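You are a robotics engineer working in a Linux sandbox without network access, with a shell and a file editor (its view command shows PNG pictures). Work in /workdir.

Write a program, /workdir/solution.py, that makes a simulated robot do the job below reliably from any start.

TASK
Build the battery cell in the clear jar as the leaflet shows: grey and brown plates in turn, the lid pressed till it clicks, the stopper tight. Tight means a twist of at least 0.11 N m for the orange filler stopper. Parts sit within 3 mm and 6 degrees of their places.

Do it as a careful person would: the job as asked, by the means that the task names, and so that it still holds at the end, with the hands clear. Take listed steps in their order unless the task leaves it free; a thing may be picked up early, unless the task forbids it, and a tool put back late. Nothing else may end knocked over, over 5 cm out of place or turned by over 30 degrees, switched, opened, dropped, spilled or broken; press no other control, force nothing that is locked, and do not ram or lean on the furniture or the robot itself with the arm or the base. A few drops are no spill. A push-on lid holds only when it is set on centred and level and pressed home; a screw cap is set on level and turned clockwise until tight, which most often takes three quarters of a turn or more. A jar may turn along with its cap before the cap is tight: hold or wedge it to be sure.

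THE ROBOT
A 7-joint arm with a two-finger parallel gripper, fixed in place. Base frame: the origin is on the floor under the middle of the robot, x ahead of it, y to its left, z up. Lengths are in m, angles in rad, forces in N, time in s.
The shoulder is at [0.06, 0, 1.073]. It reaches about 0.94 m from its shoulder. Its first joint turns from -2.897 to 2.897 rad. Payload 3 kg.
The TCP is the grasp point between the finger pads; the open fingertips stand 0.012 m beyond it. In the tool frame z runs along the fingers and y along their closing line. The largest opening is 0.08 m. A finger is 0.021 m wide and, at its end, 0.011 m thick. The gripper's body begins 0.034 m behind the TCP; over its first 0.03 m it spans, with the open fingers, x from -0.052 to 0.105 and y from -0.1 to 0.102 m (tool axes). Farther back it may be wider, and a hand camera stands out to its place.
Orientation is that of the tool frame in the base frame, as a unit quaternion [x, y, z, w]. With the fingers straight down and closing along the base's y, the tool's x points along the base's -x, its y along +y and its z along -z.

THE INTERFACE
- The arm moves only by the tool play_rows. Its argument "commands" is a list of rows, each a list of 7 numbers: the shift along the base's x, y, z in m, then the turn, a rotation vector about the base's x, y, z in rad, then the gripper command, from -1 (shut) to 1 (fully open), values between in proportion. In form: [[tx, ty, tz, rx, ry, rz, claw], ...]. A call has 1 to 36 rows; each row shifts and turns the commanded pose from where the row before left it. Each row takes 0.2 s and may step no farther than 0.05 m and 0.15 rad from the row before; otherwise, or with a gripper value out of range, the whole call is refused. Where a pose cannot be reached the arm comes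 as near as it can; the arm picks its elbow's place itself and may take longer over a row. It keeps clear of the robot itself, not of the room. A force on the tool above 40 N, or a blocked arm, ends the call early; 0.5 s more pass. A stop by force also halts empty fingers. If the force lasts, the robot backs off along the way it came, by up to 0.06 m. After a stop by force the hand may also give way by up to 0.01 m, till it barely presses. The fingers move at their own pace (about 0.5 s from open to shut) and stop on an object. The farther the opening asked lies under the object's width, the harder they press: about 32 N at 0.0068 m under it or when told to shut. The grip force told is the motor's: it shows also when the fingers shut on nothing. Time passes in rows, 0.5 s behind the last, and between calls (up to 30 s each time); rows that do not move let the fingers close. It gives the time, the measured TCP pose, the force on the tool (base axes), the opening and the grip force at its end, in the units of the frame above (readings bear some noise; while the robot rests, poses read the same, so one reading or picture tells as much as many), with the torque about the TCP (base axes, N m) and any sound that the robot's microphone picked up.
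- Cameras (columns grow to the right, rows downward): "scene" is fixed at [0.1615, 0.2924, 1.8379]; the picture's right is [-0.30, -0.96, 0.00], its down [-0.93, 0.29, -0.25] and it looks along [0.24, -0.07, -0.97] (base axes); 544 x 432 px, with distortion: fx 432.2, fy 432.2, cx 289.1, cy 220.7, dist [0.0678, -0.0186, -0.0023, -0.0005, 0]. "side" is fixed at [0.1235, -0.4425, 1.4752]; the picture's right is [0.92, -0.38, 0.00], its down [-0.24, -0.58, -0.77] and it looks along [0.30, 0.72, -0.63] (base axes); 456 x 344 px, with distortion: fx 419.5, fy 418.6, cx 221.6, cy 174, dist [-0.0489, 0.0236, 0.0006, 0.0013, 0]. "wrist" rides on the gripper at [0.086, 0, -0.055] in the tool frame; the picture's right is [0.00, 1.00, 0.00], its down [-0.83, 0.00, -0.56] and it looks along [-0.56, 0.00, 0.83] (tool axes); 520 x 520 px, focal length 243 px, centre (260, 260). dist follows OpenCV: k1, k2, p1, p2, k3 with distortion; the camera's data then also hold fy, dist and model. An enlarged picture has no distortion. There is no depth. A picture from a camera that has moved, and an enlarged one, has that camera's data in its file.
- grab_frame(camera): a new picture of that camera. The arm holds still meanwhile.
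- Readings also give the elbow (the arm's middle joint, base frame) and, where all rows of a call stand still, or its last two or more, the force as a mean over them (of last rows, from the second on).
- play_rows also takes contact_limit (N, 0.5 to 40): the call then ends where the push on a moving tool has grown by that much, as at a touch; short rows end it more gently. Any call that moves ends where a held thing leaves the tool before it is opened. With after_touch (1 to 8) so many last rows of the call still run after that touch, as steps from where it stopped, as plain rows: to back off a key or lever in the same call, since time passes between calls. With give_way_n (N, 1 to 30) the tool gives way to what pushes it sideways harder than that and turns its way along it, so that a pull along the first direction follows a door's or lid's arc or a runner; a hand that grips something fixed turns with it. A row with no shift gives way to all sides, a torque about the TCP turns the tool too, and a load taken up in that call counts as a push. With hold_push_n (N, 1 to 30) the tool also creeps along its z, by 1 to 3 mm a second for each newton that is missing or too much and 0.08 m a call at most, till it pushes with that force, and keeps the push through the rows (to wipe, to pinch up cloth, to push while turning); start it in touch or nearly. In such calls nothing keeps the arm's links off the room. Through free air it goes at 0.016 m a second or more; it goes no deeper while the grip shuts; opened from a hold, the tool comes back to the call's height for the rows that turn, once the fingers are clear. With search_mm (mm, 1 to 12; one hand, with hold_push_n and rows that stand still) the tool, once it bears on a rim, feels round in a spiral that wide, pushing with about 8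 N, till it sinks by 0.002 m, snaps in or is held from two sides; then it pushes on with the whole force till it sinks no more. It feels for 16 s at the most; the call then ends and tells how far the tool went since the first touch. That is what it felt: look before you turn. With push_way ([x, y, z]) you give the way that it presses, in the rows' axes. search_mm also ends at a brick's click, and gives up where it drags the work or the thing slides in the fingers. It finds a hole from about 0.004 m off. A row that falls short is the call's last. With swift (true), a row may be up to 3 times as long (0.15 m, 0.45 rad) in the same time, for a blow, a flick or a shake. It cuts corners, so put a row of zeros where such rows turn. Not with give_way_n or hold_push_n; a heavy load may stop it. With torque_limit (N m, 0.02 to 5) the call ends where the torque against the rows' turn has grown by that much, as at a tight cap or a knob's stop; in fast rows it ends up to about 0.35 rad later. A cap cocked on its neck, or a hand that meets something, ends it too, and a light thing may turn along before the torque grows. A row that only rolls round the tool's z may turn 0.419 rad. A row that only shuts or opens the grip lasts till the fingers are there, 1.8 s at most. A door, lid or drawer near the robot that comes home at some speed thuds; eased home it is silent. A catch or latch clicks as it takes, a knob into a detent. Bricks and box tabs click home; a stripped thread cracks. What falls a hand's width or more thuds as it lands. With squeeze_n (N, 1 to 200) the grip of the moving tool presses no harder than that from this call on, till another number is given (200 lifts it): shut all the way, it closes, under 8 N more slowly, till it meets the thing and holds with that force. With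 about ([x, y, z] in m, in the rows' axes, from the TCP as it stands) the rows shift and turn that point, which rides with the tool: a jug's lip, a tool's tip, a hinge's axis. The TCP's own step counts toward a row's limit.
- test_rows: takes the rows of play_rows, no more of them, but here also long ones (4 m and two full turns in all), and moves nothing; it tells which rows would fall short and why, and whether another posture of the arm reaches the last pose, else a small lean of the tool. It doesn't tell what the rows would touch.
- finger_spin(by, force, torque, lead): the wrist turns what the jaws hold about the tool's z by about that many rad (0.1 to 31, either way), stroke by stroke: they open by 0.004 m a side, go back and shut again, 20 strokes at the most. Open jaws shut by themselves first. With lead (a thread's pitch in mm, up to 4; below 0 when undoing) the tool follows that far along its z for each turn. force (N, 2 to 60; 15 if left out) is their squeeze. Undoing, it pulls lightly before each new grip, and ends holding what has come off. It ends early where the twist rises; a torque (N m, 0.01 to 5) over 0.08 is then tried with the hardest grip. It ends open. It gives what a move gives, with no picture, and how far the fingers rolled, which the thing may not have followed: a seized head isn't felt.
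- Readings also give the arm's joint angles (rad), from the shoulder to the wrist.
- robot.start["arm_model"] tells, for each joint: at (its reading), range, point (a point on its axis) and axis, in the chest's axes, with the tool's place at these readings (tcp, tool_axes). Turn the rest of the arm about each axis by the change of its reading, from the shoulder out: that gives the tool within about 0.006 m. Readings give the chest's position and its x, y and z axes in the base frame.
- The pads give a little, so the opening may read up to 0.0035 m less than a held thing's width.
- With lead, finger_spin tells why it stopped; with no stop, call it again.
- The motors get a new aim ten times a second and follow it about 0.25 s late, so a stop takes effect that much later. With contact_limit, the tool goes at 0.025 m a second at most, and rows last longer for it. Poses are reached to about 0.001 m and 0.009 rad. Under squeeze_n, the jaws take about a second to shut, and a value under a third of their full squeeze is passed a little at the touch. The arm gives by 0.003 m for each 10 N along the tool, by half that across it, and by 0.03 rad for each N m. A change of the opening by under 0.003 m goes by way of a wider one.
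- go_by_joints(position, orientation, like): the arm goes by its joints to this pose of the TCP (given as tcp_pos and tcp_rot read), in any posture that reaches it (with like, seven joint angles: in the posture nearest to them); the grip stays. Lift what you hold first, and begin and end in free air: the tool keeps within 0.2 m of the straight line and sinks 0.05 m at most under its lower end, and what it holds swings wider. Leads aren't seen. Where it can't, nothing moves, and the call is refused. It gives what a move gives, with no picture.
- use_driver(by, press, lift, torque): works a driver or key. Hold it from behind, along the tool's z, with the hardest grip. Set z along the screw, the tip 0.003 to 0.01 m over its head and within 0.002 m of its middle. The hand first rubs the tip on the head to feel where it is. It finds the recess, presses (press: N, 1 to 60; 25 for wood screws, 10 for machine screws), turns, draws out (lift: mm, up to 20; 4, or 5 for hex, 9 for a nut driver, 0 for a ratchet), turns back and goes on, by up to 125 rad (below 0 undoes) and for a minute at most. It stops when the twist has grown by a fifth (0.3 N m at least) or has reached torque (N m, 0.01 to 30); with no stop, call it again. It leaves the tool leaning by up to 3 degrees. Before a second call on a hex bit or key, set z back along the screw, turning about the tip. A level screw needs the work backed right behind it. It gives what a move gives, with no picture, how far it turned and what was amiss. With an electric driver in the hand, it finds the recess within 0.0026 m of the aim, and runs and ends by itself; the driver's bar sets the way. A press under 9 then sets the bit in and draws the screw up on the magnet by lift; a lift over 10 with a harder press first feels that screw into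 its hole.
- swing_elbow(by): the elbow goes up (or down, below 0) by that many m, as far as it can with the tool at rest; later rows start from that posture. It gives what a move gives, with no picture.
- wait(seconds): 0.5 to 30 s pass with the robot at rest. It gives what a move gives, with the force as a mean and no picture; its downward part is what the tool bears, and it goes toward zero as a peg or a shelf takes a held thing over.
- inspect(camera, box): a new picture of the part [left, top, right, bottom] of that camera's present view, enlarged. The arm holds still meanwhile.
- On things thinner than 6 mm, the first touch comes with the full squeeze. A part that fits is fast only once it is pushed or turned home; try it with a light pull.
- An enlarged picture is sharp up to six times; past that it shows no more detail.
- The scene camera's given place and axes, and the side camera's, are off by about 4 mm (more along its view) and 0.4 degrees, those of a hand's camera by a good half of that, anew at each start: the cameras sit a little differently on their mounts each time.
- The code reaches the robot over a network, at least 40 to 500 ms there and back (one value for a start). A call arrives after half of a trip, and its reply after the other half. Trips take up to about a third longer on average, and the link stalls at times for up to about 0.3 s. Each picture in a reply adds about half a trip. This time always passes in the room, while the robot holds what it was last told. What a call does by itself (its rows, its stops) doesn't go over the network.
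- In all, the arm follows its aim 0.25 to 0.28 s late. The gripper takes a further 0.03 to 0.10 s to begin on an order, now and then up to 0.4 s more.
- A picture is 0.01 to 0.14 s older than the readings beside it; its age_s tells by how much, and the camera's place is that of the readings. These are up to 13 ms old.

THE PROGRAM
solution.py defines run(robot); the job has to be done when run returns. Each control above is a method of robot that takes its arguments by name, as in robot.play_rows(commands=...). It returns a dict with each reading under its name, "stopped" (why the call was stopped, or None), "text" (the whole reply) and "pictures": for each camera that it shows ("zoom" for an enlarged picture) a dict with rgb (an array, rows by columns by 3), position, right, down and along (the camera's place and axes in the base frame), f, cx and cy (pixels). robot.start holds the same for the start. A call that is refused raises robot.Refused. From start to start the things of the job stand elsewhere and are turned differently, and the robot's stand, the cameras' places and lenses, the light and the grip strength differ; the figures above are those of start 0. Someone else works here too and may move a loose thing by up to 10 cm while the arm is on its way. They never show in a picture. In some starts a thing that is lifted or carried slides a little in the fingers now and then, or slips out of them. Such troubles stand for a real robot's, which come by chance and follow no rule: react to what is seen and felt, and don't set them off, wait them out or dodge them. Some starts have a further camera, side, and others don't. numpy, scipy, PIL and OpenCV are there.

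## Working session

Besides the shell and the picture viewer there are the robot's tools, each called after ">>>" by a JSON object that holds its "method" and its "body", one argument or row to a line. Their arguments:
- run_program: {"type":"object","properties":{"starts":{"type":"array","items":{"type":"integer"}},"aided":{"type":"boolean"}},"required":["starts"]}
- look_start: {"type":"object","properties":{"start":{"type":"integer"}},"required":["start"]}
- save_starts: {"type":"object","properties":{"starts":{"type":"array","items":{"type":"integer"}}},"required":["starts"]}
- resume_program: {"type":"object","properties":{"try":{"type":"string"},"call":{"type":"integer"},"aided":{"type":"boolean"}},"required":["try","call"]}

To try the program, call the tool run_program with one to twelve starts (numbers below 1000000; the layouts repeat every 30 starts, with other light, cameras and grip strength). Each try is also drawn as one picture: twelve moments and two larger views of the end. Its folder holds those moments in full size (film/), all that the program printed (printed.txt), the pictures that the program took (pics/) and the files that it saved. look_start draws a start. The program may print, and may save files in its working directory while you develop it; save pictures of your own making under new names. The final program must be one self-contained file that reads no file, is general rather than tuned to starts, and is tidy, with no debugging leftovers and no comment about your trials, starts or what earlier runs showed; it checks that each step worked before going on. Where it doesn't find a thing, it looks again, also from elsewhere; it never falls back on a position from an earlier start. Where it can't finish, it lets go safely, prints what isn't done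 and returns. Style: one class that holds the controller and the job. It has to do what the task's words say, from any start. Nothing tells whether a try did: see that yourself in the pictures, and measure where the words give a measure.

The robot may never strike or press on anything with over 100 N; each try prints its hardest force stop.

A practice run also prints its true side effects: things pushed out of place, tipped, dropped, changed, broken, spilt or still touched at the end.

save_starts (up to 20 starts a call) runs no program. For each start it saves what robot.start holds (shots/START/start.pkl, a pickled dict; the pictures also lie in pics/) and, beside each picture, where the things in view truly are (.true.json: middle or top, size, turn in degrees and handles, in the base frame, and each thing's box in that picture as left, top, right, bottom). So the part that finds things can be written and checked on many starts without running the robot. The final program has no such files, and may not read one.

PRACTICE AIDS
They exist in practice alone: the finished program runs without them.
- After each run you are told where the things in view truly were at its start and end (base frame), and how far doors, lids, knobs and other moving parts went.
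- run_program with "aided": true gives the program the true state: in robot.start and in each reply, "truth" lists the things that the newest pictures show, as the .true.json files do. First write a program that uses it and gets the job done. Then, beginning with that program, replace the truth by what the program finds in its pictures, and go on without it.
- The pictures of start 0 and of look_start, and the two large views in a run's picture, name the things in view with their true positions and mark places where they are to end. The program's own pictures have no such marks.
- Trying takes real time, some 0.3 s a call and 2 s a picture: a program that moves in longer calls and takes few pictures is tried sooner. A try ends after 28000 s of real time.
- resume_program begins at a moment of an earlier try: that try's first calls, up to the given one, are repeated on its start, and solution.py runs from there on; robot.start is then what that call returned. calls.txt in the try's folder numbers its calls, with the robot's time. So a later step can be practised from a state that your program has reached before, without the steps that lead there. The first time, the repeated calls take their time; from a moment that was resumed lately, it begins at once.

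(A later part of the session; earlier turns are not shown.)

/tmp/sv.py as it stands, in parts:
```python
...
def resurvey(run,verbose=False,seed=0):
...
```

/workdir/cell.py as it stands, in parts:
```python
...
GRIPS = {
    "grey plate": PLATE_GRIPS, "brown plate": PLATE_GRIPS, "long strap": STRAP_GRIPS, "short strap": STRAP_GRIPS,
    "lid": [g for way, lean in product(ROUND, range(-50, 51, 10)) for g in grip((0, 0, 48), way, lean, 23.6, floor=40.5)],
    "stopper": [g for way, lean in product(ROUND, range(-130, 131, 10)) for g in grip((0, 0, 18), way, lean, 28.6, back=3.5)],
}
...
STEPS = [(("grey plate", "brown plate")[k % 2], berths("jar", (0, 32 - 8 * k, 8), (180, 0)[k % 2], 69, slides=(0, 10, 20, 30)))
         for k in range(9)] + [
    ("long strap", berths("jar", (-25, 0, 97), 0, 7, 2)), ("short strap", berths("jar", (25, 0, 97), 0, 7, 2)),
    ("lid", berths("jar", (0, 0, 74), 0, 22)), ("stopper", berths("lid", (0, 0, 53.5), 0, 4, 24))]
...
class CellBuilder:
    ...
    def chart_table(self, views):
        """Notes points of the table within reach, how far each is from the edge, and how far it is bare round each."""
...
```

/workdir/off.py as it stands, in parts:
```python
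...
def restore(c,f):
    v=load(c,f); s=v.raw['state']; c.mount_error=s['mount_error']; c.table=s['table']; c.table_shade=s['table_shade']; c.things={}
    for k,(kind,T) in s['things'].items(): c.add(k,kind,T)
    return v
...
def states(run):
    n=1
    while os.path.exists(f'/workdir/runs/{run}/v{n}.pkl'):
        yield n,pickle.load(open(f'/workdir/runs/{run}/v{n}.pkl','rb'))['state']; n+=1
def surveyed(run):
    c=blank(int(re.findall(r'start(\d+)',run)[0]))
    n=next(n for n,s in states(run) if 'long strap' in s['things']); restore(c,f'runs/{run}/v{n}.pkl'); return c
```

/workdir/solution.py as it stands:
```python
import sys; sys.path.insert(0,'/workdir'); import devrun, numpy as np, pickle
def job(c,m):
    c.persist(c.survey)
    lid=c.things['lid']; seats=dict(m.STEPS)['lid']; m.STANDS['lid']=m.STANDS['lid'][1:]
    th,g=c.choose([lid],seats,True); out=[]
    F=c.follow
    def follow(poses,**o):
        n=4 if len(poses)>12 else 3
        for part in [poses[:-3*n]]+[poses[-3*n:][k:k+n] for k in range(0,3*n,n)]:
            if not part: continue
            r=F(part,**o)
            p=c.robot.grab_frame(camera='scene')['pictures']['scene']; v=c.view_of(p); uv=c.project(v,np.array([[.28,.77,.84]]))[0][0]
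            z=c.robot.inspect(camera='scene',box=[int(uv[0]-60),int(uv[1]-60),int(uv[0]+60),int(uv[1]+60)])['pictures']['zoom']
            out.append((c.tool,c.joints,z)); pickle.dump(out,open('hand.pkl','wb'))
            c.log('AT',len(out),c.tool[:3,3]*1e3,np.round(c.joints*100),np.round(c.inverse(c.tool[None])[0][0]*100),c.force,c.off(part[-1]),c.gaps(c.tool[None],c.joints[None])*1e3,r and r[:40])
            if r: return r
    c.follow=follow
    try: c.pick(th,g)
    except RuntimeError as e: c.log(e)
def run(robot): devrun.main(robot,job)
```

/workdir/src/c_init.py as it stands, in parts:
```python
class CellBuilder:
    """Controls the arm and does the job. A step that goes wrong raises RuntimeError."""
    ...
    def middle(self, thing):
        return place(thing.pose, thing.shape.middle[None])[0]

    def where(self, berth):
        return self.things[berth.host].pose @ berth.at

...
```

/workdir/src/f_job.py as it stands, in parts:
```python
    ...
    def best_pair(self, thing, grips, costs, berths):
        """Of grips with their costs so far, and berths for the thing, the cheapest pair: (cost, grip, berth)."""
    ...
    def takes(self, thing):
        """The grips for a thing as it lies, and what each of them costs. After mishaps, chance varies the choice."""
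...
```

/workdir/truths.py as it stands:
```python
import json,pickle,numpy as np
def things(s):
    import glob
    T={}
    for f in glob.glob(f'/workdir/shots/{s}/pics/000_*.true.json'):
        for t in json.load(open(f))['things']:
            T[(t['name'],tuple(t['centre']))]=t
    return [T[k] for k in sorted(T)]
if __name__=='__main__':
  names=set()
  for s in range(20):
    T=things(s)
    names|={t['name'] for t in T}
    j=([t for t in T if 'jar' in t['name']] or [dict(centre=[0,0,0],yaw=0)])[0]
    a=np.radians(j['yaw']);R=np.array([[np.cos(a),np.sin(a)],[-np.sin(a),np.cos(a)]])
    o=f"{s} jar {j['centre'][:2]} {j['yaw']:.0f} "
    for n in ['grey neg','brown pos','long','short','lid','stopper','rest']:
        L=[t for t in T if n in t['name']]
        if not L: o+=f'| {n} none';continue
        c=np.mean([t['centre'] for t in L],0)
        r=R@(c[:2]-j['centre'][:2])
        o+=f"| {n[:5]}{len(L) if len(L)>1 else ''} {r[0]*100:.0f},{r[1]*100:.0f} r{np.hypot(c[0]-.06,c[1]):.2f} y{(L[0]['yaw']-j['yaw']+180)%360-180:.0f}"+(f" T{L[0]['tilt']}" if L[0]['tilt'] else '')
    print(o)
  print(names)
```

```bash
cd /workdir; cat off.py sv.py fall.py dev.py devrun.py build.py; cat sm; ls runs | tail -30
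```

```text
"""offline helpers"""
import sys,pickle,glob,os,re
sys.path.insert(0,'/workdir')
import numpy as np, cv2
os.system('cd /workdir; cat src/[a-z]_*.py > cell.py')
from cell import *
np.set_printoptions(precision=2,suppress=True,linewidth=170)
def blank(start=0):
    class R: pass
    r=R(); r.start=pickle.load(open(f'/workdir/shots/{start%30 if start%30<20 else 0}/start.pkl','rb'))
    return CellBuilder(r)
def load(c,f):
    d=pickle.load(open(f,'rb'))
    if 'tool' in d: c.tool=d['tool']
    else: c.tool=np.eye(4); c.tool[:3,:3]=d['R']; c.tool[:3,3]=d['p']
    c.width=d['width']; v=c.view_of(d); v.raw=d; return v
def add(c,name,kind,T):
    t=SimpleNamespace(name=name,kind=kind,shape=SHAPES[kind],pose=T); c.things[name]=t; return t
KIND={'grey negative plate':'grey plate','brown positive plate':'brown plate','long post strap':'long strap','short post strap':'short strap','black cell lid':'lid','orange filler stopper':'stopper','grey plate board':'grey rack','brown plate board':'brown rack','vent rest':'rest','clear cell jar':'jar','leaflet':'leaflet'}
def truth_pose(t):
    k=KIND[t['name']]; R=pose(turn=Z*t['yaw']*DEG+(Z*np.pi if k=='grey plate' else 0))
    if t.get('tilt',0)>80 and k=='stopper': R=R@pose(turn=Y*np.pi/2)
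    if k=='leaflet': return shifted(R,[*t['centre'][:2],.74])
    return shifted(R@pose(-SHAPES[k].middle),t['centre'])
def from_truth(c,T):
    c.things={}
    for i,t in enumerate(T):
        k=KIND[t['name']]
        if k not in SHAPES: continue
        th=add(c,k+(str(i) if 'plate' in k else ''),k,truth_pose(t))
        if k=='jar': add(c,'base','base',shifted(th.pose,-12*MM*Z))
def draw(c,v,things,scale=1):
    im=cv2.resize(np.clip(v.rgb,0,255).astype(np.uint8)[...,::-1].copy(),None,fx=scale,fy=scale,interpolation=cv2.INTER_CUBIC)
    for t in things:
        cl=c.edge_clues(t,v,1.2*MM)
        if not cl: continue
        uv,_=c.project(v,cl.points); ok=(cl.strengths*np.exp(-.5*(cl.offsets/2/cl.blur[:,None])**2)).max(1)
        for p,o in zip(uv,ok): cv2.circle(im,tuple(np.round(((p+.5)*scale-.5)*16).astype(int)),18,(0,255,0) if o>.4 else (255,0,255),-1,cv2.LINE_AA,4)
    return im
def grid(ims,cols,out='/tmp/a.png',size=None):
    if size: ims=[cv2.resize(i,(size,size*i.shape[0]//i.shape[1]),interpolation=cv2.INTER_AREA) for i in ims]
    h=max(i.shape[0] for i in ims);w=max(i.shape[1] for i in ims); S=np.zeros((h*((len(ims)+cols-1)//cols),w*cols,3),np.uint8)
    for k,i in enumerate(ims): S[k//cols*h:k//cols*h+i.shape[0],k%cols*w:k%cols*w+i.shape[1]]=i
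    cv2.imwrite(out,S)
def err(T,U,mid=np.zeros(3)):
    d=difference(T@pose(mid),U@pose(mid)); return np.r_[d[:3]/MM,d[3:]/DEG]
def restore(c,f):
    v=load(c,f); s=v.raw['state']; c.mount_error=s['mount_error']; c.table=s['table']; c.table_shade=s['table_shade']; c.things={}
    for k,(kind,T) in s['things'].items(): c.add(k,kind,T)
    return v
COL=np.uint8([(200,160,120),(60,150,220),(130,130,130),(10,10,10),(30,40,100),(210,240,240),(0,0,255),(255,0,0),(0,140,255)])
def labels(c,v):
    ch=c.chances(v.rgb); im=COL[ch.argmax(-1)].copy(); im[ch.max(-1)<.5]=(255,0,255); return im
def tint(c,rgb):
    l=np.log(rgb+4)-c.table_shade; return np.stack([l[...,0]-l[...,1],l[...,2]-l[...,1],l.mean(-1)],-1)
def show(run,ns,name=None,cols=3,size=520,after=1,fit=None):
    """views ns with overlay of thing (state taken from the next view's file if it isn't held)"""
    c=blank(int(re.findall(r'start(\d+)',run)[0])); ims=[]
    for n in ns:
        v=restore(c,f'runs/{run}/v{n}.pkl'); held=v.raw['state']['held']
        nm=name or held
        if nm and nm!=held and os.path.exists(f'runs/{run}/v{n+after}.pkl'):
            T=pickle.load(open(f'runs/{run}/v{n+after}.pkl','rb'))['state']['things'][nm][1]
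            if T is not None and pickle.load(open(f'runs/{run}/v{n+after}.pkl','rb'))['state']['held']!=nm: c.things[nm].pose=T
        th=[c.things[nm]] if nm and c.things[nm].pose is not None else []
        if fit and th: print(n,c.fit(th[0],[v],*fit))
        im=draw(c,v,th,size/v.rgb.shape[0]); cv2.putText(im,str(n),(5,22),0,.7,(0,255,255),2); ims.append(im)
    grid(ims,cols)
def scene(s):
    import truths
    c=blank(s); T=truths.things(s); c.things={}; n={}
    for t in T:
        k=KIND[t['name']]; n[k]=n.get(k,0)+1
        P=truth_pose(t)
        th=c.add(k+(f' {n[k]}' if 'plate' in k else ''),k,P)
        if k=='jar': c.add('base','base',shifted(P,-12*MM*Z))
    for col in ('grey','brown'):
        pl=[t for t in c.placed() if t.kind==col+' plate']
        if col+' rack' not in c.things and pl:
            P=pl[0].pose.copy(); P[:3,3]=np.mean([t.pose[:3,3] for t in pl],0)-6*MM*Z; c.add(col+' rack',col+' rack',P)
    return c
def states(run):
    n=1
    while os.path.exists(f'/workdir/runs/{run}/v{n}.pkl'):
        yield n,pickle.load(open(f'/workdir/runs/{run}/v{n}.pkl','rb'))['state']; n+=1
def surveyed(run):
    c=blank(int(re.findall(r'start(\d+)',run)[0]))
    n=next(n for n,s in states(run) if 'long strap' in s['things']); restore(c,f'runs/{run}/v{n}.pkl'); return c
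from off import *
import truths,time,sys
def resurvey(run,verbose=False,seed=0):
    s=int(re.findall(r'start(\d+)',run)[0]); c=blank(s); c.random=np.random.default_rng(seed)
    if verbose: c.log=lambda *w: print(*w)
    S=dict(states(run)); n=next(n for n,st in S.items() if 'long strap' in st['things'])
    first=[restore(c,f'runs/{run}/v{k}.pkl') for k in (3,4,5)]; c.things={}; c.learn_table_shade(first[1])
    outer=[load(c,f'runs/{run}/v{k}.pkl') for k in ((n-3,n-2,n-1) if run<'027' else (6,7,8))]; out=['leaf %.2f'%c.find(c.add('leaflet','leaflet'),first+outer,RESTS['leaflet'])]; L=c.things['leaflet'].pose
    ref=S[n]['things']
    def rep(k,m):
        t=c.things[k]; tr=[u for u in truths.things(s%30) if KIND[u['name']]==k]
        want=np.array(tr[0]['centre']) if tr else None if ref[k][1] is None else place(ref[k][1],t.shape.middle[None])[0]
        out.append(f"{k[:7]} {m:.2f} "+('none' if t.pose is None else '?' if want is None else '%.0f'%(np.linalg.norm((c.middle(t)-want)[:2])*1e3)))
    for k in ('brown rack','grey rack'):
        r=c.add(k,k); r.shape=c.loaded_shape(r,c.slots(r)); rep(k,c.find(r,first,RESTS[k]))
    rep('base',c.find(c.add('base','base'),first,RESTS['base']))
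    views=first+outer
    restore(c,f'runs/{run}/v{n-1}.pkl')
    for v in views: v.chance=None
    c.things['leaflet'].pose=L
    for k in ("lid", "stopper", "rest", "short strap", "long strap"): rep(k,c.find(c.add(k,k),views,RESTS[k]))
    print(run,' | '.join(out),flush=True); return c
"""fallen poses recorded in runs: feasibility of grips"""
from off import *
def fallen(pats):
    for f in sorted(sum([glob.glob(f'runs/{p}_start*/log.txt') for p in pats],[])):
        run=f.split('/')[1]; L=open(f).read().split('\n'); seen=[]
        for i,l in enumerate(L):
            m=re.match(r'\[(\d+)\|\d+\] plan (\w+ plate \d|\w+ strap|lid) ',l)
            if not m or not os.path.exists(f'runs/{run}/v{int(m[1])+1}.pkl'): continue
            st=pickle.load(open(f'runs/{run}/v{int(m[1])+1}.pkl','rb'))['state']; T=st['things'][m[2]][1]
            if T is None or st['held'] or T[2,2]>.99 or any(np.abs(T-U).max()<.1 and np.abs(T-U)[:3,3].max()<.01 for U in seen): continue
            seen.append(T)
            if place(T,SHAPES[st['things'][m[2]][0]].corners)[:,2].min()>st['table']-.006: yield run,int(m[1])+1,m[2]
def describe(g):
    return f"w{g.width*1e3:.0f} c{(g.centre*1e3).round().astype(int).tolist()} a{g.take[:3,2].round(1).tolist()}{' hang' if g.hang else ''}"
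def scene_at(run,n):
    c=blank(int(run.split('start')[1])); c.chart_table([restore(c,f"runs/{run}/v{k}.pkl") for k in (3,4,5)]); restore(c,f'runs/{run}/v{n}.pkl')
    c.work=c.bearing(c.things['jar'].pose[:3,3]); return c
if __name__=='__main__':
    for run,n,name in fallen(os.environ.get('RUNS','018 020 024 025 026').split()):
        c=scene_at(run,n); t=c.things[name]; grips,costs=c.takes(t); k=costs.argmin()
        print(run,n,name,(c.middle(t)*1e3).round(),'up',t.pose[2,:3].round(2),np.isfinite(costs).sum(),round(costs[k],1),describe(grips[k]) if np.isfinite(costs[k]) else '',flush=True)
import sys; sys.path.insert(0,'/workdir'); import devrun
def run(robot): devrun.main(robot)
"""dev wrapper: logs to file, saves views, compares with truth when aided"""
import sys,pickle,contextlib,traceback,time,importlib.util
import numpy as np
np.set_printoptions(precision=1,suppress=True,linewidth=200,legacy='1.25')
def make(cell):
    class Dev(cell.CellBuilder):
        n=0
        def log(s,*w): print(f'[{s.n}|{getattr(s,"now",0):.0f}]',*[round(float(x),4) if isinstance(x,(float,np.floating)) else x for x in w],flush=True)
        def note(s,r):
            s.now=r['time']
            if r.get('stopped') and 'as much as was asked' not in r['stopped']: s.log('STOPPED',r['stopped'][:150])
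            if r.get('heard'): s.log('HEARD',r['heard'])
            return super().note(r)
        def view_of(s,pic):
            v=super().view_of(pic); s.n+=1
            d=dict(pic); d.update(tool=s.tool,width=s.width,state=dict(mount_error=s.mount_error,table=s.table,table_shade=s.table_shade,things={k:(t.kind,t.pose) for k,t in s.things.items()},held=s.held and s.held.thing.name))
            pickle.dump(d,open(f'v{s.n}.pkl','wb')); return v
    return Dev
def main(robot,job=None,patch=None):
    with open('log.txt','w') as f, contextlib.redirect_stdout(f):
        t=time.time()
        try:
            spec=importlib.util.spec_from_file_location('cell','/workdir/cell.py'); cell=importlib.util.module_from_spec(spec); spec.loader.exec_module(cell)
            D=make(cell)
            if patch: D=patch(D,cell)
            c=D(robot); job(c,cell) if job else c.run()
        except Exception: traceback.print_exc(file=f)
        import resource; print('real',round(time.time()-t),'cpu',round(time.process_time()),'MB',resource.getrusage(0).ru_maxrss//1000)
"""src -> final.py (standalone, no logging)"""
import glob,re
s=''.join(open(f).read() for f in sorted(glob.glob('/workdir/src/[a-z]_*.py')))
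s=s.replace('    def log(self, *words):\n        pass\n\n','')
s=''.join(l for l in s.splitlines(True) if not l.lstrip().startswith('self.log('))
assert 'self.log' not in s
compile(s,'final','exec'); open('/workdir/final.py','w').write(s); print(len(s.splitlines()),'lines, longest',max(map(len,s.splitlines())))
#!/bin/bash
# compact summary of troubles
for d in runs/$1_start*; do echo "== ${d#runs/}"; grep -h "INJECT\|Trying\|Giving\|STOPPED\|HEARD\|Error\|could not\|built\|^real\|spin\|height\|unscrew" $d/log.txt | grep -v "twist at the wrist rose to the torque asked for$" | sed 's/the twist at the wrist rose to the torque asked for/rose/; s/Trying again, as //' | cut -c1-${2:-90} | uniq -c | sed 's/^ *//; s/^1 //' | head -${3:-14} | tr '\n' ';'; echo; done
029_start78
029_start79
029_start90
029_start91
029_start92
029_start93
029_start94
029_start95
029_start96
029_start97
029_start98
029_start99
030_start100
030_start101
030_start102
030_start103
030_start104
030_start105
030_start106
030_start107
030_start108
030_start109
030_start120
030_start123
031_start101
031_start102
031_start105
031_start108
032_start0
033_start105
```

```bash
cd /workdir; cat > /tmp/t.py <<'E'
from off import *
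import importlib.util,time
open('/tmp/oldcell.py','w').write(''.join(open(f).read() for f in sorted(glob.glob('/tmp/src_ctx7/[a-z]_*.py'))))
spec=importlib.util.spec_from_file_location('oldcell','/tmp/oldcell.py'); old=importlib.util.module_from_spec(spec); spec.loader.exec_module(old)
runs={}
for r in sorted(glob.glob('runs/0[23][0-9]_start*')):
    r=r.split('/')[1]
    if r[:3] in('028','029','030'): runs[int(r.split('start')[1])%30]=r
for lay,run in sorted(runs.items()):
    c=surveyed(run)
    S=[(n,s) for n,s in states(run) if 'long strap' in s['things'] and all(v[1] is not None for k,v in s['things'].items() if k not in('rest','leaflet'))]
    n=S[0][0]; c.chart_table([restore(c,f"runs/{run}/v{k}.pkl") for k in (3,4,5)]); restore(c,f'runs/{run}/v{n}.pkl')
    class R: pass
    r=R(); r.start=c.robot.start; o=old.CellBuilder(r); o.things=c.things; o.table=c.table
    out=[]
    left={k:[t for t in c.things.values() if t.kind==k] for k in GRIPS}
    for kind,seats in STEPS:
        t=min(left[kind],key=lambda t:np.linalg.norm(c.middle(t)-c.shoulder)); left[kind].remove(t) if False else left.__setitem__(kind,[u for u in left[kind] if u is not t])
        res=[]
        for b in (o,c):
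            g,co=b.takes(t); res.append(b.best_pair(t,g,co,seats)[0])
        out.append('%.1f'%res[1] if abs(res[0]-res[1])<.3 else '%s[%.1f>%.1f]'%(kind[:7],*res))
        t.pose=c.where(seats[0])
    print(run,' '.join(out),flush=True)
E
timeout 560 python3 - < /tmp/t.py
```

```text
030_start120 2.3 1.8 2.4 1.9 2.4 1.9 2.3 1.9 2.3 4.6 0.9 1.3 31.0
029_start91 2.1 1.7 2.2 1.8 2.2 1.8 2.2 1.9 2.1 0.7 0.7 1.5 stopper[1.1>1.7]
029_start92 1.8 1.8 2.0 1.9 2.0 1.9 2.0 1.9 2.0 0.6 0.6 1.8 0.7
030_start123 1.9 1.7 2.1 1.9 2.1 1.9 2.0 1.9 2.0 1.4 0.6 4.0 stopper[1.6>2.1]
029_start94 2.0 1.7 2.2 1.9 2.2 1.9 2.1 1.9 2.1 1.4 1.4 0.9 stopper[3.0>3.6]
029_start95 2.0 1.7 2.1 1.9 2.1 1.9 2.1 1.9 2.1 0.6 0.7 1.0 0.7
029_start96 2.1 1.9 2.2 2.1 2.2 2.1 2.2 2.0 2.2 1.3 0.6 1.0 0.7
029_start97 1.9 1.8 2.0 1.9 2.0 1.9 2.0 1.9 3.4 1.4 0.6 3.7 stopper[inf>inf]
029_start98 2.0 1.7 2.1 1.8 2.1 1.8 2.1 1.8 2.1 0.6 0.8 1.1 stopper[inf>inf]
029_start99 1.8 1.7 2.0 1.8 2.0 1.8 3.3 1.8 9.9 4.8 0.6 1.7 0.8
030_start100 1.9 1.7 2.0 1.9 2.0 1.9 2.0 1.9 2.0 0.7 1.0 1.7 1.6
030_start101 1.9 1.7 2.0 1.9 2.0 1.9 2.0 1.9 2.0 long st[0.9>1.6] 0.7 1.7 1.5
030_start102 2.2 1.8 2.3 1.9 2.2 1.9 2.2 1.9 2.2 0.6 0.8 1.8 16.4
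030_start103 2.1 1.8 2.2 1.9 2.2 1.9 2.2 1.9 2.2 0.6 0.6 1.1 0.7
030_start104 2.0 1.7 2.1 1.9 2.1 1.9 2.1 1.9 3.5 1.4 0.6 1.7 0.9Traceback (most recent call last):
  File "<stdin>", line 12, in <module>
  File "/workdir/cell.py", line 985, in chart_table
    edges = ConvexHull(grid[bare > 0.025, :2]).equations
            ~~~~~~~~~~^^^^^^^^^^^^^^^^^^^^^^^^
  File "scipy/spatial/_qhull.pyx", line 2492, in scipy.spatial._qhull.ConvexHull.__init__
  File "scipy/spatial/_qhull.pyx", line 280, in scipy.spatial._qhull._Qhull.__init__
ValueError: No points given
```

```bash
cd /workdir; sed -i 's|n=S\[0\]\[0\]; c.chart_table.*|n=S[0][0]; vs=[restore(c,f"runs/{run}/v{k}.pkl") for k in (3,4,5)]; restore(c,f"runs/{run}/v{n}.pkl"); c.chart_table(vs)|; s|sorted(runs.items()):|sorted(runs.items())[15:]:|' /tmp/t.py; timeout 560 python3 - < /tmp/t.py
```

```text
030_start105 2.0 1.7 2.1 1.9 3.5 1.9 3.5 1.9 22.7 0.7 0.6 1.9 5.0
030_start106 1.9 1.7 2.1 1.9 2.0 1.9 2.0 1.9 2.0 0.7 0.6 3.9 stopper[inf>inf]
030_start107 2.0 1.9 2.1 2.0 2.1 2.0 2.1 2.0 2.1 1.8 0.7 1.3 12.1
030_start108 1.9 1.7 2.0 1.9 3.4 1.9 3.4 1.9 16.4 0.8 0.7 1.9 stopper[inf>inf]
030_start109 2.1 1.7 2.2 1.8 2.2 1.9 2.2 1.9 2.2 0.6 0.8 1.0 17.4
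```

```bash
cd /workdir; cat > /tmp/t2.py <<'E'
from sv import *
for r in ['030_start100','030_start103','030_start105','030_start106','029_start97','029_start98']: resurvey(r)
E
timeout 560 python3 - < /tmp/t2.py
```

```text
030_start100 leaf 0.74 | brown r 0.70 3 | grey ra 0.70 4 | base 0.72 4 | lid 0.75 2 | stopper 0.78 3 | rest 0.85 3 | short s 0.75 2 | long st 0.68 3
030_start103 leaf 0.61 | brown r 0.72 5 | grey ra 0.69 5 | base 0.70 5 | lid 0.61 3 | stopper 0.81 2 | rest 0.84 0 | short s 0.71 2 | long st 0.64 3
030_start105 leaf 0.78 | brown r 0.76 4 | grey ra 0.75 5 | base 0.78 4 | lid 0.72 3 | stopper 0.85 1 | rest 0.87 0 | short s 0.76 2 | long st 0.80 2
030_start106 leaf 0.70 | brown r 0.74 1 | grey ra 0.62 4 | base 0.68 1 | lid 0.68 5 | stopper 0.81 1 | rest 0.84 0 | short s 0.65 1 | long st 0.73 2
029_start97 leaf 0.71 | brown r 0.72 4 | grey ra 0.71 5 | base 0.71 4 | lid 0.52 4 | stopper 0.69 2 | rest 0.81 0 | short s 0.00 none | long st 0.62 3
029_start98 leaf 0.70 | brown r 0.64 5 | grey ra 0.68 8 | base 0.74 6 | lid 0.57 2 | stopper 0.70 3 | rest 0.83 0 | short s 0.59 1 | long st 0.70 2
```

```bash
cd /workdir; cp dev.py solution.py; cat src/[a-z]_*.py > cell.py; rm -rf /tmp/src_ctx8; cp -r src /tmp/src_ctx8; df -h /workdir | tail -1
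```

```text
/dev/vda        252G  8.9G   73G  11% /
```

>>> {"method": "run_program", "body": {
  "starts": [121,122,124,125,126,127,128,129,132,135,138,150]
}}

```text
start 121: the program ran to its end; ended at 656 s after 292 calls; force stops 0; side effects: none; picture: runs/034_start121/film.png
truly, at the start (base frame, m): grey negative plate middle [0.078, 0.669, 0.794], turned -63.0 degrees; grey negative plate middle [0.113, 0.688, 0.794], turned -63.0 degrees; grey negative plate middle [0.149, 0.706, 0.794], turned -63.0 degrees; grey negative plate middle [0.184, 0.724, 0.794], turned -63.0 degrees; grey negative plate middle [0.22, 0.743, 0.794], turned -63.0 degrees; long post strap middle [0.076, 0.513, 0.758], turned -110.0 degrees; brown positive plate middle [0.476, 0.358, 0.794], turned -33.0 degrees; brown positive plate middle [0.498, 0.391, 0.794], turned -33.0 degrees; brown positive plate middle [0.52, 0.425, 0.794], turned -33.0 degrees; brown positive plate middle [0.541, 0.458, 0.794], turned -33.0 degrees; short post strap middle [0.442, 0.256, 0.758], turned -17.0 degrees; black cell lid middle [0.39, 0.659, 0.767], turned 154.0 degrees; orange filler stopper middle [0.381, 0.434, 0.754], turned -148.0 degrees; clear cell jar middle [0.29, 0.502, 0.792], turned -45.0 degrees; brown plate board middle [0.509, 0.408, 0.753], turned -33.0 degrees; vent rest middle [0.449, 0.548, 0.748], turned -45.0 degrees
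truly, at the end (base frame, m): grey negative plate middle [0.313, 0.524, 0.808], turned -45.0 degrees; grey negative plate middle [0.302, 0.512, 0.808], turned -45.0 degrees; grey negative plate middle [0.29, 0.501, 0.808], turned -45.0 degrees; grey negative plate middle [0.279, 0.49, 0.808], turned -45.0 degrees; grey negative plate middle [0.268, 0.479, 0.808], turned -45.0 degrees; long post strap middle [0.273, 0.519, 0.867], turned -46.0 degrees; brown positive plate middle [0.307, 0.518, 0.808], turned -45.0 degrees; brown positive plate middle [0.296, 0.507, 0.808], turned -45.0 degrees; brown positive plate middle [0.284, 0.496, 0.808], turned -45.0 degrees; brown positive plate middle [0.273, 0.485, 0.808], turned -45.0 degrees; short post strap middle [0.308, 0.483, 0.867], turned -47.0 degrees; black cell lid middle [0.29, 0.501, 0.854], turned -45.0 degrees; orange filler stopper middle [0.29, 0.501, 0.887], turned 178.0 degrees; clear cell jar middle [0.29, 0.502, 0.792], turned -45.0 degrees

start 122: the program ran to its end; ended at 496 s after 252 calls; force stops 0; side effects: none; picture: runs/034_start122/film.png
truly, at the start (base frame, m): grey negative plate middle [0.447, 0.362, 0.794], turned -66.0 degrees; grey negative plate middle [0.484, 0.378, 0.794], turned -66.0 degrees; grey negative plate middle [0.52, 0.395, 0.794], turned -66.0 degrees; grey negative plate middle [0.557, 0.411, 0.794], turned -66.0 degrees; grey negative plate middle [0.593, 0.427, 0.794], turned -66.0 degrees; long post strap middle [0.322, 0.304, 0.758], turned 81.0 degrees; brown positive plate middle [0.399, -0.014, 0.794], turned -112.0 degrees; brown positive plate middle [0.436, -0.029, 0.794], turned -112.0 degrees; brown positive plate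 middle [0.474, -0.044, 0.794], turned -112.0 degrees; brown positive plate middle [0.511, -0.058, 0.794], turned -112.0 degrees; short post strap middle [0.528, -0.215, 0.758], turned 38.0 degrees; black cell lid middle [0.607, 0.219, 0.767], turned 83.0 degrees; orange filler stopper middle [0.705, -0.05, 0.754], turned -1.0 degrees; clear cell jar middle [0.46, 0.15, 0.792], turned -90.0 degrees; brown plate board middle [0.455, -0.036, 0.753], turned -112.0 degrees; vent rest middle [0.605, 0.07, 0.748], turned -90.0 degrees
truly, at the end (base frame, m): grey negative plate middle [0.492, 0.15, 0.808], turned -90.0 degrees; grey negative plate middle [0.475, 0.15, 0.808], turned -90.0 degrees; grey negative plate middle [0.46, 0.15, 0.808], turned -90.0 degrees; grey negative plate middle [0.444, 0.15, 0.808], turned -90.0 degrees; grey negative plate middle [0.428, 0.15, 0.808], turned -90.0 degrees; long post strap middle [0.46, 0.175, 0.867], turned 90.0 degrees; brown positive plate middle [0.484, 0.15, 0.808], turned -90.0 degrees; brown positive plate middle [0.468, 0.151, 0.808], turned -90.0 degrees; brown positive plate middle [0.452, 0.15, 0.808], turned -90.0 degrees; brown positive plate middle [0.436, 0.151, 0.808], turned -90.0 degrees; short post strap middle [0.46, 0.125, 0.867], turned 90.0 degrees; black cell lid middle [0.46, 0.15, 0.854], turned -90.0 degrees; orange filler stopper middle [0.46, 0.15, 0.887], turned 68.0 degrees; clear cell jar middle [0.46, 0.15, 0.792], turned -90.0 degrees; vent rest middle [0.605, 0.07, 0.748], turned -90.0 degrees; brown plate board middle [0.455, -0.036, 0.753], turned -112.0 degrees

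start 124: the program ran to its end; ended at 760 s after 294 calls; force stops 0; side effects: none; picture: runs/034_start124/film.png
truly, at the start (base frame, m): grey negative plate middle [0.44, 0.471, 0.794], turned -91.0 degrees; grey negative plate middle [0.48, 0.47, 0.794], turned -91.0 degrees; grey negative plate middle [0.52, 0.469, 0.794], turned -91.0 degrees; grey negative plate middle [0.559, 0.468, 0.794], turned -91.0 degrees; grey negative plate middle [0.599, 0.467, 0.794], turned -91.0 degrees; long post strap middle [0.71, 0.469, 0.758], turned 74.0 degrees; brown positive plate middle [0.521, -0.019, 0.794], turned -88.0 degrees; brown positive plate middle [0.561, -0.018, 0.794], turned -88.0 degrees; brown positive plate middle [0.601, -0.016, 0.794], turned -88.0 degrees; brown positive plate middle [0.641, -0.015, 0.794], turned -88.0 degrees; short post strap middle [0.367, 0.091, 0.758], turned 15.0 degrees; black cell lid middle [0.702, 0.282, 0.767], turned -127.0 degrees; orange filler stopper middle [0.461, 0.155, 0.754], turned 65.0 degrees; clear cell jar middle [0.51, 0.25, 0.792], turned -90.0 degrees; grey plate board middle [0.52, 0.469, 0.753], turned -91.0 degrees
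truly, at the end (base frame, m): grey negative plate middle [0.541, 0.251, 0.808], turned -90.0 degrees; grey negative plate middle [0.526, 0.251, 0.808], turned -90.0 degrees; grey negative plate middle [0.509, 0.251, 0.808], turned -90.0 degrees; grey negative plate middle [0.493, 0.25, 0.808], turned -90.0 degrees; grey negative plate middle [0.477, 0.251, 0.808], turned -90.0 degrees; long post strap middle [0.51, 0.275, 0.867], turned 90.0 degrees; brown positive plate middle [0.533, 0.251, 0.808], turned -90.0 degrees; brown positive plate middle [0.518, 0.251, 0.808], turned -90.0 degrees; brown positive plate middle [0.502, 0.251, 0.808], turned -90.0 degrees; brown positive plate middle [0.485, 0.251, 0.808], turned -90.0 degrees; short post strap middle [0.509, 0.226, 0.867], turned 90.0 degrees; black cell lid middle [0.51, 0.25, 0.854], turned -90.0 degrees; orange filler stopper middle [0.51, 0.25, 0.887], turned -171.0 degrees; clear cell jar middle [0.51, 0.25, 0.792], turned -90.0 degrees

start 125: the program ran to its end; ended at 412 s after 201 calls; force stops 0; side effects: none; picture: runs/034_start125/film.png
truly, at the start (base frame, m): grey negative plate middle [0.38, 0.384, 0.794], turned -82.0 degrees; grey negative plate middle [0.419, 0.39, 0.794], turned -82.0 degrees; grey negative plate middle [0.459, 0.396, 0.794], turned -82.0 degrees; grey negative plate middle [0.499, 0.401, 0.794], turned -82.0 degrees; grey negative plate middle [0.538, 0.407, 0.794], turned -82.0 degrees; long post strap middle [0.46, 0.53, 0.758], turned 96.0 degrees; brown positive plate middle [0.388, -0.046, 0.794], turned -56.0 degrees; brown positive plate middle [0.421, -0.024, 0.794], turned -56.0 degrees; brown positive plate middle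 [0.455, -0.002, 0.794], turned -56.0 degrees; brown positive plate middle [0.488, 0.02, 0.794], turned -56.0 degrees; short post strap middle [0.364, -0.239, 0.758], turned 142.0 degrees; black cell lid middle [0.633, -0.018, 0.767], turned -113.0 degrees; orange filler stopper middle [0.678, 0.219, 0.754], turned 171.0 degrees; grey plate board middle [0.459, 0.396, 0.753], turned -82.0 degrees; clear cell jar middle [0.46, 0.2, 0.792], turned -90.0 degrees
truly, at the end (base frame, m): grey negative plate middle [0.491, 0.201, 0.808], turned -90.0 degrees; grey negative plate middle [0.476, 0.201, 0.808], turned -90.0 degrees; grey negative plate middle [0.459, 0.2, 0.808], turned -90.0 degrees; grey negative plate middle [0.444, 0.201, 0.808], turned -90.0 degrees; grey negative plate middle [0.428, 0.201, 0.808], turned -90.0 degrees; long post strap middle [0.459, 0.226, 0.867], turned 90.0 degrees; brown positive plate middle [0.484, 0.201, 0.808], turned -90.0 degrees; brown positive plate middle [0.467, 0.201, 0.808], turned -90.0 degrees; brown positive plate middle [0.452, 0.2, 0.808], turned -90.0 degrees; brown positive plate middle [0.436, 0.201, 0.808], turned -90.0 degrees; short post strap middle [0.364, -0.239, 0.758], turned 142.0 degrees; black cell lid middle [0.633, -0.018, 0.767], turned -113.0 degrees; orange filler stopper middle [0.678, 0.219, 0.754], turned 171.0 degrees

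start 126: the program ran to its end; ended at 508 s after 262 calls; force stops 1, the hardest at 40 N; side effects: none; picture: runs/034_start126/film.png
truly, at the start (base frame, m): grey negative plate middle [-0.016, 0.672, 0.794], turned -58.0 degrees; grey negative plate middle [0.018, 0.693, 0.794], turned -58.0 degrees; grey negative plate middle [0.052, 0.714, 0.794], turned -58.0 degrees; grey negative plate middle [0.086, 0.735, 0.794], turned -58.0 degrees; grey negative plate middle [0.12, 0.757, 0.794], turned -58.0 degrees; long post strap middle [0.133, 0.613, 0.758], turned -66.0 degrees; brown positive plate middle [0.262, 0.351, 0.794], turned -79.0 degrees; brown positive plate middle [0.301, 0.359, 0.794], turned -79.0 degrees; brown positive plate middle [0.34, 0.367, 0.794], turned -79.0 degrees; brown positive plate middle [0.38, 0.375, 0.794], turned -79.0 degrees; short post strap middle [0.561, 0.451, 0.758], turned 143.0 degrees; black cell lid middle [0.286, 0.742, 0.767], turned -137.0 degrees; orange filler stopper middle [0.09, 0.549, 0.754], turned -147.0 degrees; brown plate board middle [0.321, 0.363, 0.753], turned -79.0 degrees; clear cell jar middle [0.255, 0.537, 0.792], turned -45.0 degrees; vent rest middle [0.414, 0.583, 0.748], turned -45.0 degrees
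truly, at the end (base frame, m): grey negative plate middle [0.278, 0.56, 0.808], turned -45.0 degrees; grey negative plate middle [0.266, 0.549, 0.808], turned -45.0 degrees; grey negative plate middle [0.255, 0.538, 0.808], turned -45.0 degrees; grey negative plate middle [0.243, 0.527, 0.808], turned -45.0 degrees; grey negative plate middle [0.231, 0.515, 0.808], turned -45.0 degrees; long post strap middle [0.237, 0.555, 0.867], turned 135.0 degrees; brown positive plate middle [0.271, 0.555, 0.808], turned -45.0 degrees; brown positive plate middle [0.26, 0.544, 0.808], turned -45.0 degrees; brown positive plate middle [0.249, 0.533, 0.808], turned -45.0 degrees; brown positive plate middle [0.237, 0.521, 0.808], turned -46.0 degrees; short post strap middle [0.271, 0.52, 0.867], turned 134.0 degrees; black cell lid middle [0.254, 0.537, 0.854], turned -45.0 degrees; orange filler stopper middle [0.254, 0.537, 0.887], turned -153.0 degrees; clear cell jar middle [0.254, 0.538, 0.792], turned -45.0 degrees; brown plate board middle [0.321, 0.363, 0.753], turned -79.0 degrees

start 127: the program ran to its end; ended at 508 s after 259 calls; force stops 0; side effects: none; picture: runs/034_start127/film.png
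truly, at the start (base frame, m): grey negative plate middle [0.039, 0.645, 0.794], turned -23.0 degrees; grey negative plate middle [0.055, 0.682, 0.794], turned -23.0 degrees; grey negative plate middle [0.07, 0.719, 0.794], turned -23.0 degrees; grey negative plate middle [0.086, 0.755, 0.794], turned -23.0 degrees; grey negative plate middle [0.102, 0.792, 0.794], turned -23.0 degrees; long post strap middle [-0.095, 0.785, 0.758], turned 147.0 degrees; brown positive plate middle [0.285, 0.373, 0.794], turned -43.0 degrees; brown positive plate middle [0.313, 0.403, 0.794], turned -43.0 degrees; brown positive plate middle [0.34, 0.432, 0.794], turned -43.0 degrees; brown positive plate middle [0.368, 0.461, 0.794], turned -43.0 degrees; short post strap middle [0.567, 0.573, 0.758], turned 98.0 degrees; black cell lid middle [0.268, 0.813, 0.767], turned 16.0 degrees; orange filler stopper middle [0.464, 0.638, 0.754], turned -10.0 degrees; clear cell jar middle [0.219, 0.643, 0.792], turned -45.0 degrees; brown plate board middle [0.327, 0.417, 0.753], turned -43.0 degrees; grey plate board middle [0.07, 0.719, 0.753], turned -23.0 degrees
truly, at the end (base frame, m): grey negative plate middle [0.242, 0.667, 0.808], turned -45.0 degrees; grey negative plate middle [0.23, 0.656, 0.808], turned -45.0 degrees; grey negative plate middle [0.219, 0.645, 0.808], turned -45.0 degrees; grey negative plate middle [0.207, 0.633, 0.808], turned -45.0 degrees; grey negative plate middle [0.196, 0.622, 0.808], turned -45.0 degrees; long post strap middle [0.201, 0.663, 0.867], turned 135.0 degrees; brown positive plate middle [0.236, 0.661, 0.808], turned -45.0 degrees; brown positive plate middle [0.224, 0.65, 0.808], turned -45.0 degrees; brown positive plate middle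 [0.213, 0.639, 0.808], turned -45.0 degrees; brown positive plate middle [0.202, 0.628, 0.808], turned -45.0 degrees; short post strap middle [0.237, 0.628, 0.867], turned 135.0 degrees; black cell lid middle [0.219, 0.645, 0.853], turned -45.0 degrees; orange filler stopper middle [0.219, 0.645, 0.887], turned 25.0 degrees; brown plate board middle [0.327, 0.417, 0.753], turned -43.0 degrees; clear cell jar middle [0.219, 0.644, 0.792], turned -45.0 degrees

start 128: the program ran to its end; ended at 515 s after 266 calls; force stops 0; side effects: none; picture: runs/034_start128/film.png
truly, at the start (base frame, m): grey negative plate middle [0.026, 0.557, 0.794], turned -50.0 degrees; grey negative plate middle [0.057, 0.583, 0.794], turned -50.0 degrees; grey negative plate middle [0.088, 0.609, 0.794], turned -50.0 degrees; grey negative plate middle [0.118, 0.634, 0.794], turned -50.0 degrees; grey negative plate middle [0.149, 0.66, 0.794], turned -50.0 degrees; long post strap middle [0.117, 0.451, 0.758], turned -44.0 degrees; brown positive plate middle [0.385, 0.222, 0.794], turned -20.0 degrees; brown positive plate middle [0.399, 0.259, 0.794], turned -20.0 degrees; brown positive plate middle [0.413, 0.297, 0.794], turned -20.0 degrees; brown positive plate middle [0.427, 0.334, 0.794], turned -20.0 degrees; short post strap middle [0.58, 0.222, 0.758], turned 172.0 degrees; black cell lid middle [0.321, 0.629, 0.767], turned -40.0 degrees; orange filler stopper middle [0.589, 0.36, 0.754], turned -45.0 degrees; grey plate board middle [0.088, 0.609, 0.753], turned -50.0 degrees; clear cell jar middle [0.29, 0.431, 0.792], turned -45.0 degrees
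truly, at the end (base frame, m): grey negative plate middle [0.312, 0.455, 0.808], turned -45.0 degrees; grey negative plate middle [0.3, 0.443, 0.808], turned -45.0 degrees; grey negative plate middle [0.289, 0.432, 0.808], turned -45.0 degrees; grey negative plate middle [0.278, 0.421, 0.808], turned -45.0 degrees; grey negative plate middle [0.266, 0.409, 0.808], turned -45.0 degrees; long post strap middle [0.271, 0.449, 0.867], turned -45.0 degrees; brown positive plate middle [0.306, 0.448, 0.808], turned -45.0 degrees; brown positive plate middle [0.294, 0.437, 0.808], turned -45.0 degrees; brown positive plate middle [0.283, 0.426, 0.808], turned -45.0 degrees; brown positive plate middle [0.272, 0.415, 0.808], turned -45.0 degrees; short post strap middle [0.306, 0.414, 0.867], turned 135.0 degrees; black cell lid middle [0.289, 0.431, 0.854], turned -46.0 degrees; orange filler stopper middle [0.289, 0.431, 0.887], turned 0.0 degrees; clear cell jar middle [0.289, 0.431, 0.792], turned -45.0 degrees; brown plate board middle [0.406, 0.278, 0.753], turned -20.0 degrees

start 129: the program ran to its end; ended at 598 s after 294 calls; force stops 0; side effects: none; picture: runs/034_start129/film.png
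truly, at the start (base frame, m): grey negative plate middle [0.148, 0.707, 0.794], turned -35.0 degrees; grey negative plate middle [0.171, 0.74, 0.794], turned -35.0 degrees; grey negative plate middle [0.194, 0.773, 0.794], turned -35.0 degrees; grey negative plate middle [0.217, 0.806, 0.794], turned -35.0 degrees; grey negative plate middle [0.24, 0.838, 0.794], turned -35.0 degrees; long post strap middle [0.36, 0.636, 0.758], turned -152.0 degrees; brown positive plate middle [0.414, 0.269, 0.794], turned -14.0 degrees; brown positive plate middle [0.424, 0.308, 0.794], turned -14.0 degrees; brown positive plate middle [0.433, 0.347, 0.794], turned -14.0 degrees; brown positive plate middle [0.443, 0.386, 0.794], turned -14.0 degrees; short post strap middle [0.594, 0.477, 0.758], turned 118.0 degrees; black cell lid middle [0.443, 0.697, 0.767], turned 125.0 degrees; orange filler stopper middle [0.181, 0.571, 0.754], turned -4.0 degrees; brown plate board middle [0.429, 0.327, 0.753], turned -14.0 degrees; clear cell jar middle [0.325, 0.537, 0.792], turned -45.0 degrees
truly, at the end (base frame, m): grey negative plate middle [0.349, 0.56, 0.808], turned -45.0 degrees; grey negative plate middle [0.336, 0.549, 0.808], turned -45.0 degrees; grey negative plate middle [0.325, 0.537, 0.808], turned -45.0 degrees; grey negative plate middle [0.314, 0.526, 0.808], turned -45.0 degrees; grey negative plate middle [0.303, 0.515, 0.808], turned -46.0 degrees; long post strap middle [0.308, 0.556, 0.867], turned 134.0 degrees; brown positive plate middle [0.342, 0.554, 0.808], turned -46.0 degrees; brown positive plate middle [0.331, 0.543, 0.808], turned -45.0 degrees; brown positive plate middle [0.319, 0.532, 0.808], turned -46.0 degrees; brown positive plate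 middle [0.308, 0.521, 0.808], turned -45.0 degrees; short post strap middle [0.342, 0.52, 0.867], turned 134.0 degrees; black cell lid middle [0.325, 0.538, 0.854], turned -45.0 degrees; orange filler stopper middle [0.325, 0.538, 0.887], turned 5.0 degrees; clear cell jar middle [0.325, 0.537, 0.792], turned -46.0 degrees; brown plate board middle [0.429, 0.327, 0.753], turned -14.0 degrees

start 132: the program ran to its end; ended at 569 s after 259 calls; force stops 0; side effects: none; picture: runs/034_start132/film.png
truly, at the start (base frame, m): grey negative plate middle [0.382, 0.428, 0.794], turned -106.0 degrees; grey negative plate middle [0.421, 0.417, 0.794], turned -106.0 degrees; grey negative plate middle [0.459, 0.406, 0.794], turned -106.0 degrees; grey negative plate middle [0.497, 0.394, 0.794], turned -106.0 degrees; grey negative plate middle [0.536, 0.383, 0.794], turned -106.0 degrees; long post strap middle [0.464, 0.643, 0.758], turned -27.0 degrees; brown positive plate middle [0.558, 0.005, 0.794], turned -103.0 degrees; brown positive plate middle [0.597, -0.004, 0.794], turned -103.0 degrees; brown positive plate middle [0.636, -0.012, 0.794], turned -103.0 degrees; brown positive plate middle [0.675, -0.021, 0.794], turned -103.0 degrees; short post strap middle [0.486, -0.192, 0.758], turned 115.0 degrees; black cell lid middle [0.679, 0.244, 0.767], turned 8.0 degrees; orange filler stopper middle [0.618, 0.181, 0.754], turned -94.0 degrees; clear cell jar middle [0.51, 0.2, 0.792], turned -90.0 degrees; brown plate board middle [0.617, -0.008, 0.753], turned -103.0 degrees; vent rest middle [0.655, 0.12, 0.748], turned -90.0 degrees
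truly, at the end (base frame, m): grey negative plate middle [0.542, 0.201, 0.808], turned -90.0 degrees; grey negative plate middle [0.526, 0.2, 0.808], turned -90.0 degrees; grey negative plate middle [0.51, 0.2, 0.808], turned -90.0 degrees; grey negative plate middle [0.494, 0.2, 0.808], turned -90.0 degrees; grey negative plate middle [0.478, 0.2, 0.808], turned -90.0 degrees; long post strap middle [0.509, 0.225, 0.867], turned -90.0 degrees; brown positive plate middle [0.534, 0.2, 0.808], turned -90.0 degrees; brown positive plate middle [0.517, 0.2, 0.808], turned -90.0 degrees; brown positive plate middle [0.502, 0.199, 0.808], turned -90.0 degrees; brown positive plate middle [0.485, 0.199, 0.808], turned -90.0 degrees; short post strap middle [0.486, -0.192, 0.758], turned 115.0 degrees; black cell lid middle [0.679, 0.244, 0.767], turned 8.0 degrees; orange filler stopper middle [0.618, 0.181, 0.754], turned -94.0 degrees; brown plate board middle [0.617, -0.008, 0.753], turned -103.0 degrees

start 135: the program ran to its end; ended at 606 s after 294 calls; force stops 0; side effects: none; picture: runs/034_start135/film.png
truly, at the start (base frame, m): grey negative plate middle [0.142, 0.73, 0.794], turned -53.0 degrees; grey negative plate middle [0.174, 0.753, 0.794], turned -53.0 degrees; grey negative plate middle [0.206, 0.777, 0.794], turned -53.0 degrees; grey negative plate middle [0.239, 0.801, 0.794], turned -53.0 degrees; grey negative plate middle [0.271, 0.825, 0.794], turned -53.0 degrees; long post strap middle [0.103, 0.6, 0.758], turned 49.0 degrees; brown positive plate middle [0.378, 0.33, 0.794], turned -21.0 degrees; brown positive plate middle [0.392, 0.368, 0.794], turned -21.0 degrees; brown positive plate middle [0.406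, 0.405, 0.794], turned -21.0 degrees; brown positive plate middle [0.421, 0.442, 0.794], turned -21.0 degrees; short post strap middle [0.588, 0.388, 0.758], turned -97.0 degrees; black cell lid middle [0.384, 0.734, 0.767], turned 139.0 degrees; orange filler stopper middle [0.228, 0.513, 0.754], turned 42.0 degrees; clear cell jar middle [0.29, 0.573, 0.792], turned -45.0 degrees; brown plate board middle [0.399, 0.386, 0.753], turned -21.0 degrees
truly, at the end (base frame, m): grey negative plate middle [0.313, 0.595, 0.808], turned -45.0 degrees; grey negative plate middle [0.302, 0.583, 0.808], turned -45.0 degrees; grey negative plate middle [0.29, 0.572, 0.808], turned -45.0 degrees; grey negative plate middle [0.279, 0.561, 0.808], turned -45.0 degrees; grey negative plate middle [0.268, 0.549, 0.808], turned -45.0 degrees; long post strap middle [0.272, 0.59, 0.867], turned -45.0 degrees; brown positive plate middle [0.308, 0.588, 0.808], turned -45.0 degrees; brown positive plate middle [0.296, 0.578, 0.808], turned -45.0 degrees; brown positive plate middle [0.285, 0.566, 0.808], turned -45.0 degrees; brown positive plate middle [0.273, 0.556, 0.808], turned -45.0 degrees; short post strap middle [0.308, 0.554, 0.867], turned -46.0 degrees; black cell lid middle [0.29, 0.572, 0.854], turned -45.0 degrees; orange filler stopper middle [0.29, 0.572, 0.887], turned 111.0 degrees; clear cell jar middle [0.29, 0.572, 0.792], turned -45.0 degrees; brown plate board middle [0.399, 0.386, 0.753], turned -21.0 degrees

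start 138: the program ran to its end; ended at 571 s after 302 calls; force stops 0; side effects: none; picture: runs/034_start138/film.png
truly, at the start (base frame, m): grey negative plate middle [0.078, 0.729, 0.794], turned -36.0 degrees; grey negative plate middle [0.101, 0.761, 0.794], turned -36.0 degrees; grey negative plate middle [0.125, 0.794, 0.794], turned -36.0 degrees; grey negative plate middle [0.148, 0.826, 0.794], turned -36.0 degrees; grey negative plate middle [0.172, 0.858, 0.794], turned -36.0 degrees; long post strap middle [0.156, 0.516, 0.758], turned 39.0 degrees; brown positive plate middle [0.419, 0.395, 0.794], turned -38.0 degrees; brown positive plate middle [0.444, 0.427, 0.794], turned -38.0 degrees; brown positive plate middle [0.469, 0.458, 0.794], turned -38.0 degrees; brown positive plate middle [0.493, 0.49, 0.794], turned -38.0 degrees; short post strap middle [0.355, 0.343, 0.758], turned 159.0 degrees; black cell lid middle [0.286, 0.747, 0.767], turned 62.0 degrees; orange filler stopper middle [0.549, 0.582, 0.754], turned 34.0 degrees; brown plate board middle [0.456, 0.442, 0.753], turned -38.0 degrees
truly, at the end (base frame, m): grey negative plate middle [0.276, 0.631, 0.808], turned -45.0 degrees; grey negative plate middle [0.265, 0.62, 0.808], turned -45.0 degrees; grey negative plate middle [0.254, 0.609, 0.808], turned -45.0 degrees; grey negative plate middle [0.243, 0.598, 0.808], turned -45.0 degrees; grey negative plate middle [0.232, 0.586, 0.808], turned -45.0 degrees; long post strap middle [0.236, 0.626, 0.867], turned 135.0 degrees; brown positive plate middle [0.271, 0.626, 0.808], turned -45.0 degrees; brown positive plate middle [0.259, 0.614, 0.808], turned -45.0 degrees; brown positive plate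 middle [0.248, 0.603, 0.808], turned -45.0 degrees; brown positive plate middle [0.237, 0.592, 0.808], turned -45.0 degrees; short post strap middle [0.271, 0.591, 0.867], turned 135.0 degrees; black cell lid middle [0.254, 0.608, 0.854], turned -45.0 degrees; orange filler stopper middle [0.254, 0.608, 0.887], turned 88.0 degrees; clear cell jar middle [0.254, 0.608, 0.792], turned -45.0 degrees

start 150: the program ran to its end; ended at 606 s after 284 calls; force stops 0; side effects: none; picture: runs/034_start150/film.png
truly, at the start (base frame, m): grey negative plate middle [0.325, 0.494, 0.794], turned -107.0 degrees; grey negative plate middle [0.364, 0.482, 0.794], turned -107.0 degrees; grey negative plate middle [0.402, 0.47, 0.794], turned -107.0 degrees; grey negative plate middle [0.44, 0.458, 0.794], turned -107.0 degrees; grey negative plate middle [0.478, 0.446, 0.794], turned -107.0 degrees; long post strap middle [0.658, 0.623, 0.758], turned -113.0 degrees; brown positive plate middle [0.4, -0.024, 0.794], turned -104.0 degrees; brown positive plate middle [0.438, -0.034, 0.794], turned -104.0 degrees; brown positive plate middle [0.477, -0.044, 0.794], turned -104.0 degrees; brown positive plate middle [0.516, -0.054, 0.794], turned -104.0 degrees; short post strap middle [0.331, 0.217, 0.758], turned -96.0 degrees; black cell lid middle [0.742, 0.04, 0.767], turned 116.0 degrees; orange filler stopper middle [0.611, 0.173, 0.754], turned 15.0 degrees; brown plate board middle [0.458, -0.039, 0.753], turned -104.0 degrees; vent rest middle [0.607, 0.108, 0.748], turned -76.0 degrees; clear cell jar middle [0.46, 0.25, 0.792], turned -90.0 degrees
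truly, at the end (base frame, m): grey negative plate middle [0.492, 0.25, 0.808], turned -90.0 degrees; grey negative plate middle [0.476, 0.25, 0.808], turned -90.0 degrees; grey negative plate middle [0.46, 0.25, 0.808], turned -90.0 degrees; grey negative plate middle [0.444, 0.25, 0.808], turned -90.0 degrees; grey negative plate middle [0.428, 0.25, 0.808], turned -90.0 degrees; long post strap middle [0.46, 0.275, 0.867], turned 89.0 degrees; brown positive plate middle [0.484, 0.25, 0.808], turned -90.0 degrees; brown positive plate middle [0.468, 0.249, 0.808], turned -90.0 degrees; brown positive plate middle [0.452, 0.25, 0.808], turned -90.0 degrees; brown positive plate middle [0.436, 0.25, 0.808], turned -90.0 degrees; short post strap middle [0.46, 0.224, 0.867], turned -90.0 degrees; black cell lid middle [0.46, 0.25, 0.853], turned -90.0 degrees; orange filler stopper middle [0.46, 0.25, 0.887], turned -111.0 degrees; clear cell jar middle [0.46, 0.25, 0.792], turned -90.0 degrees
```

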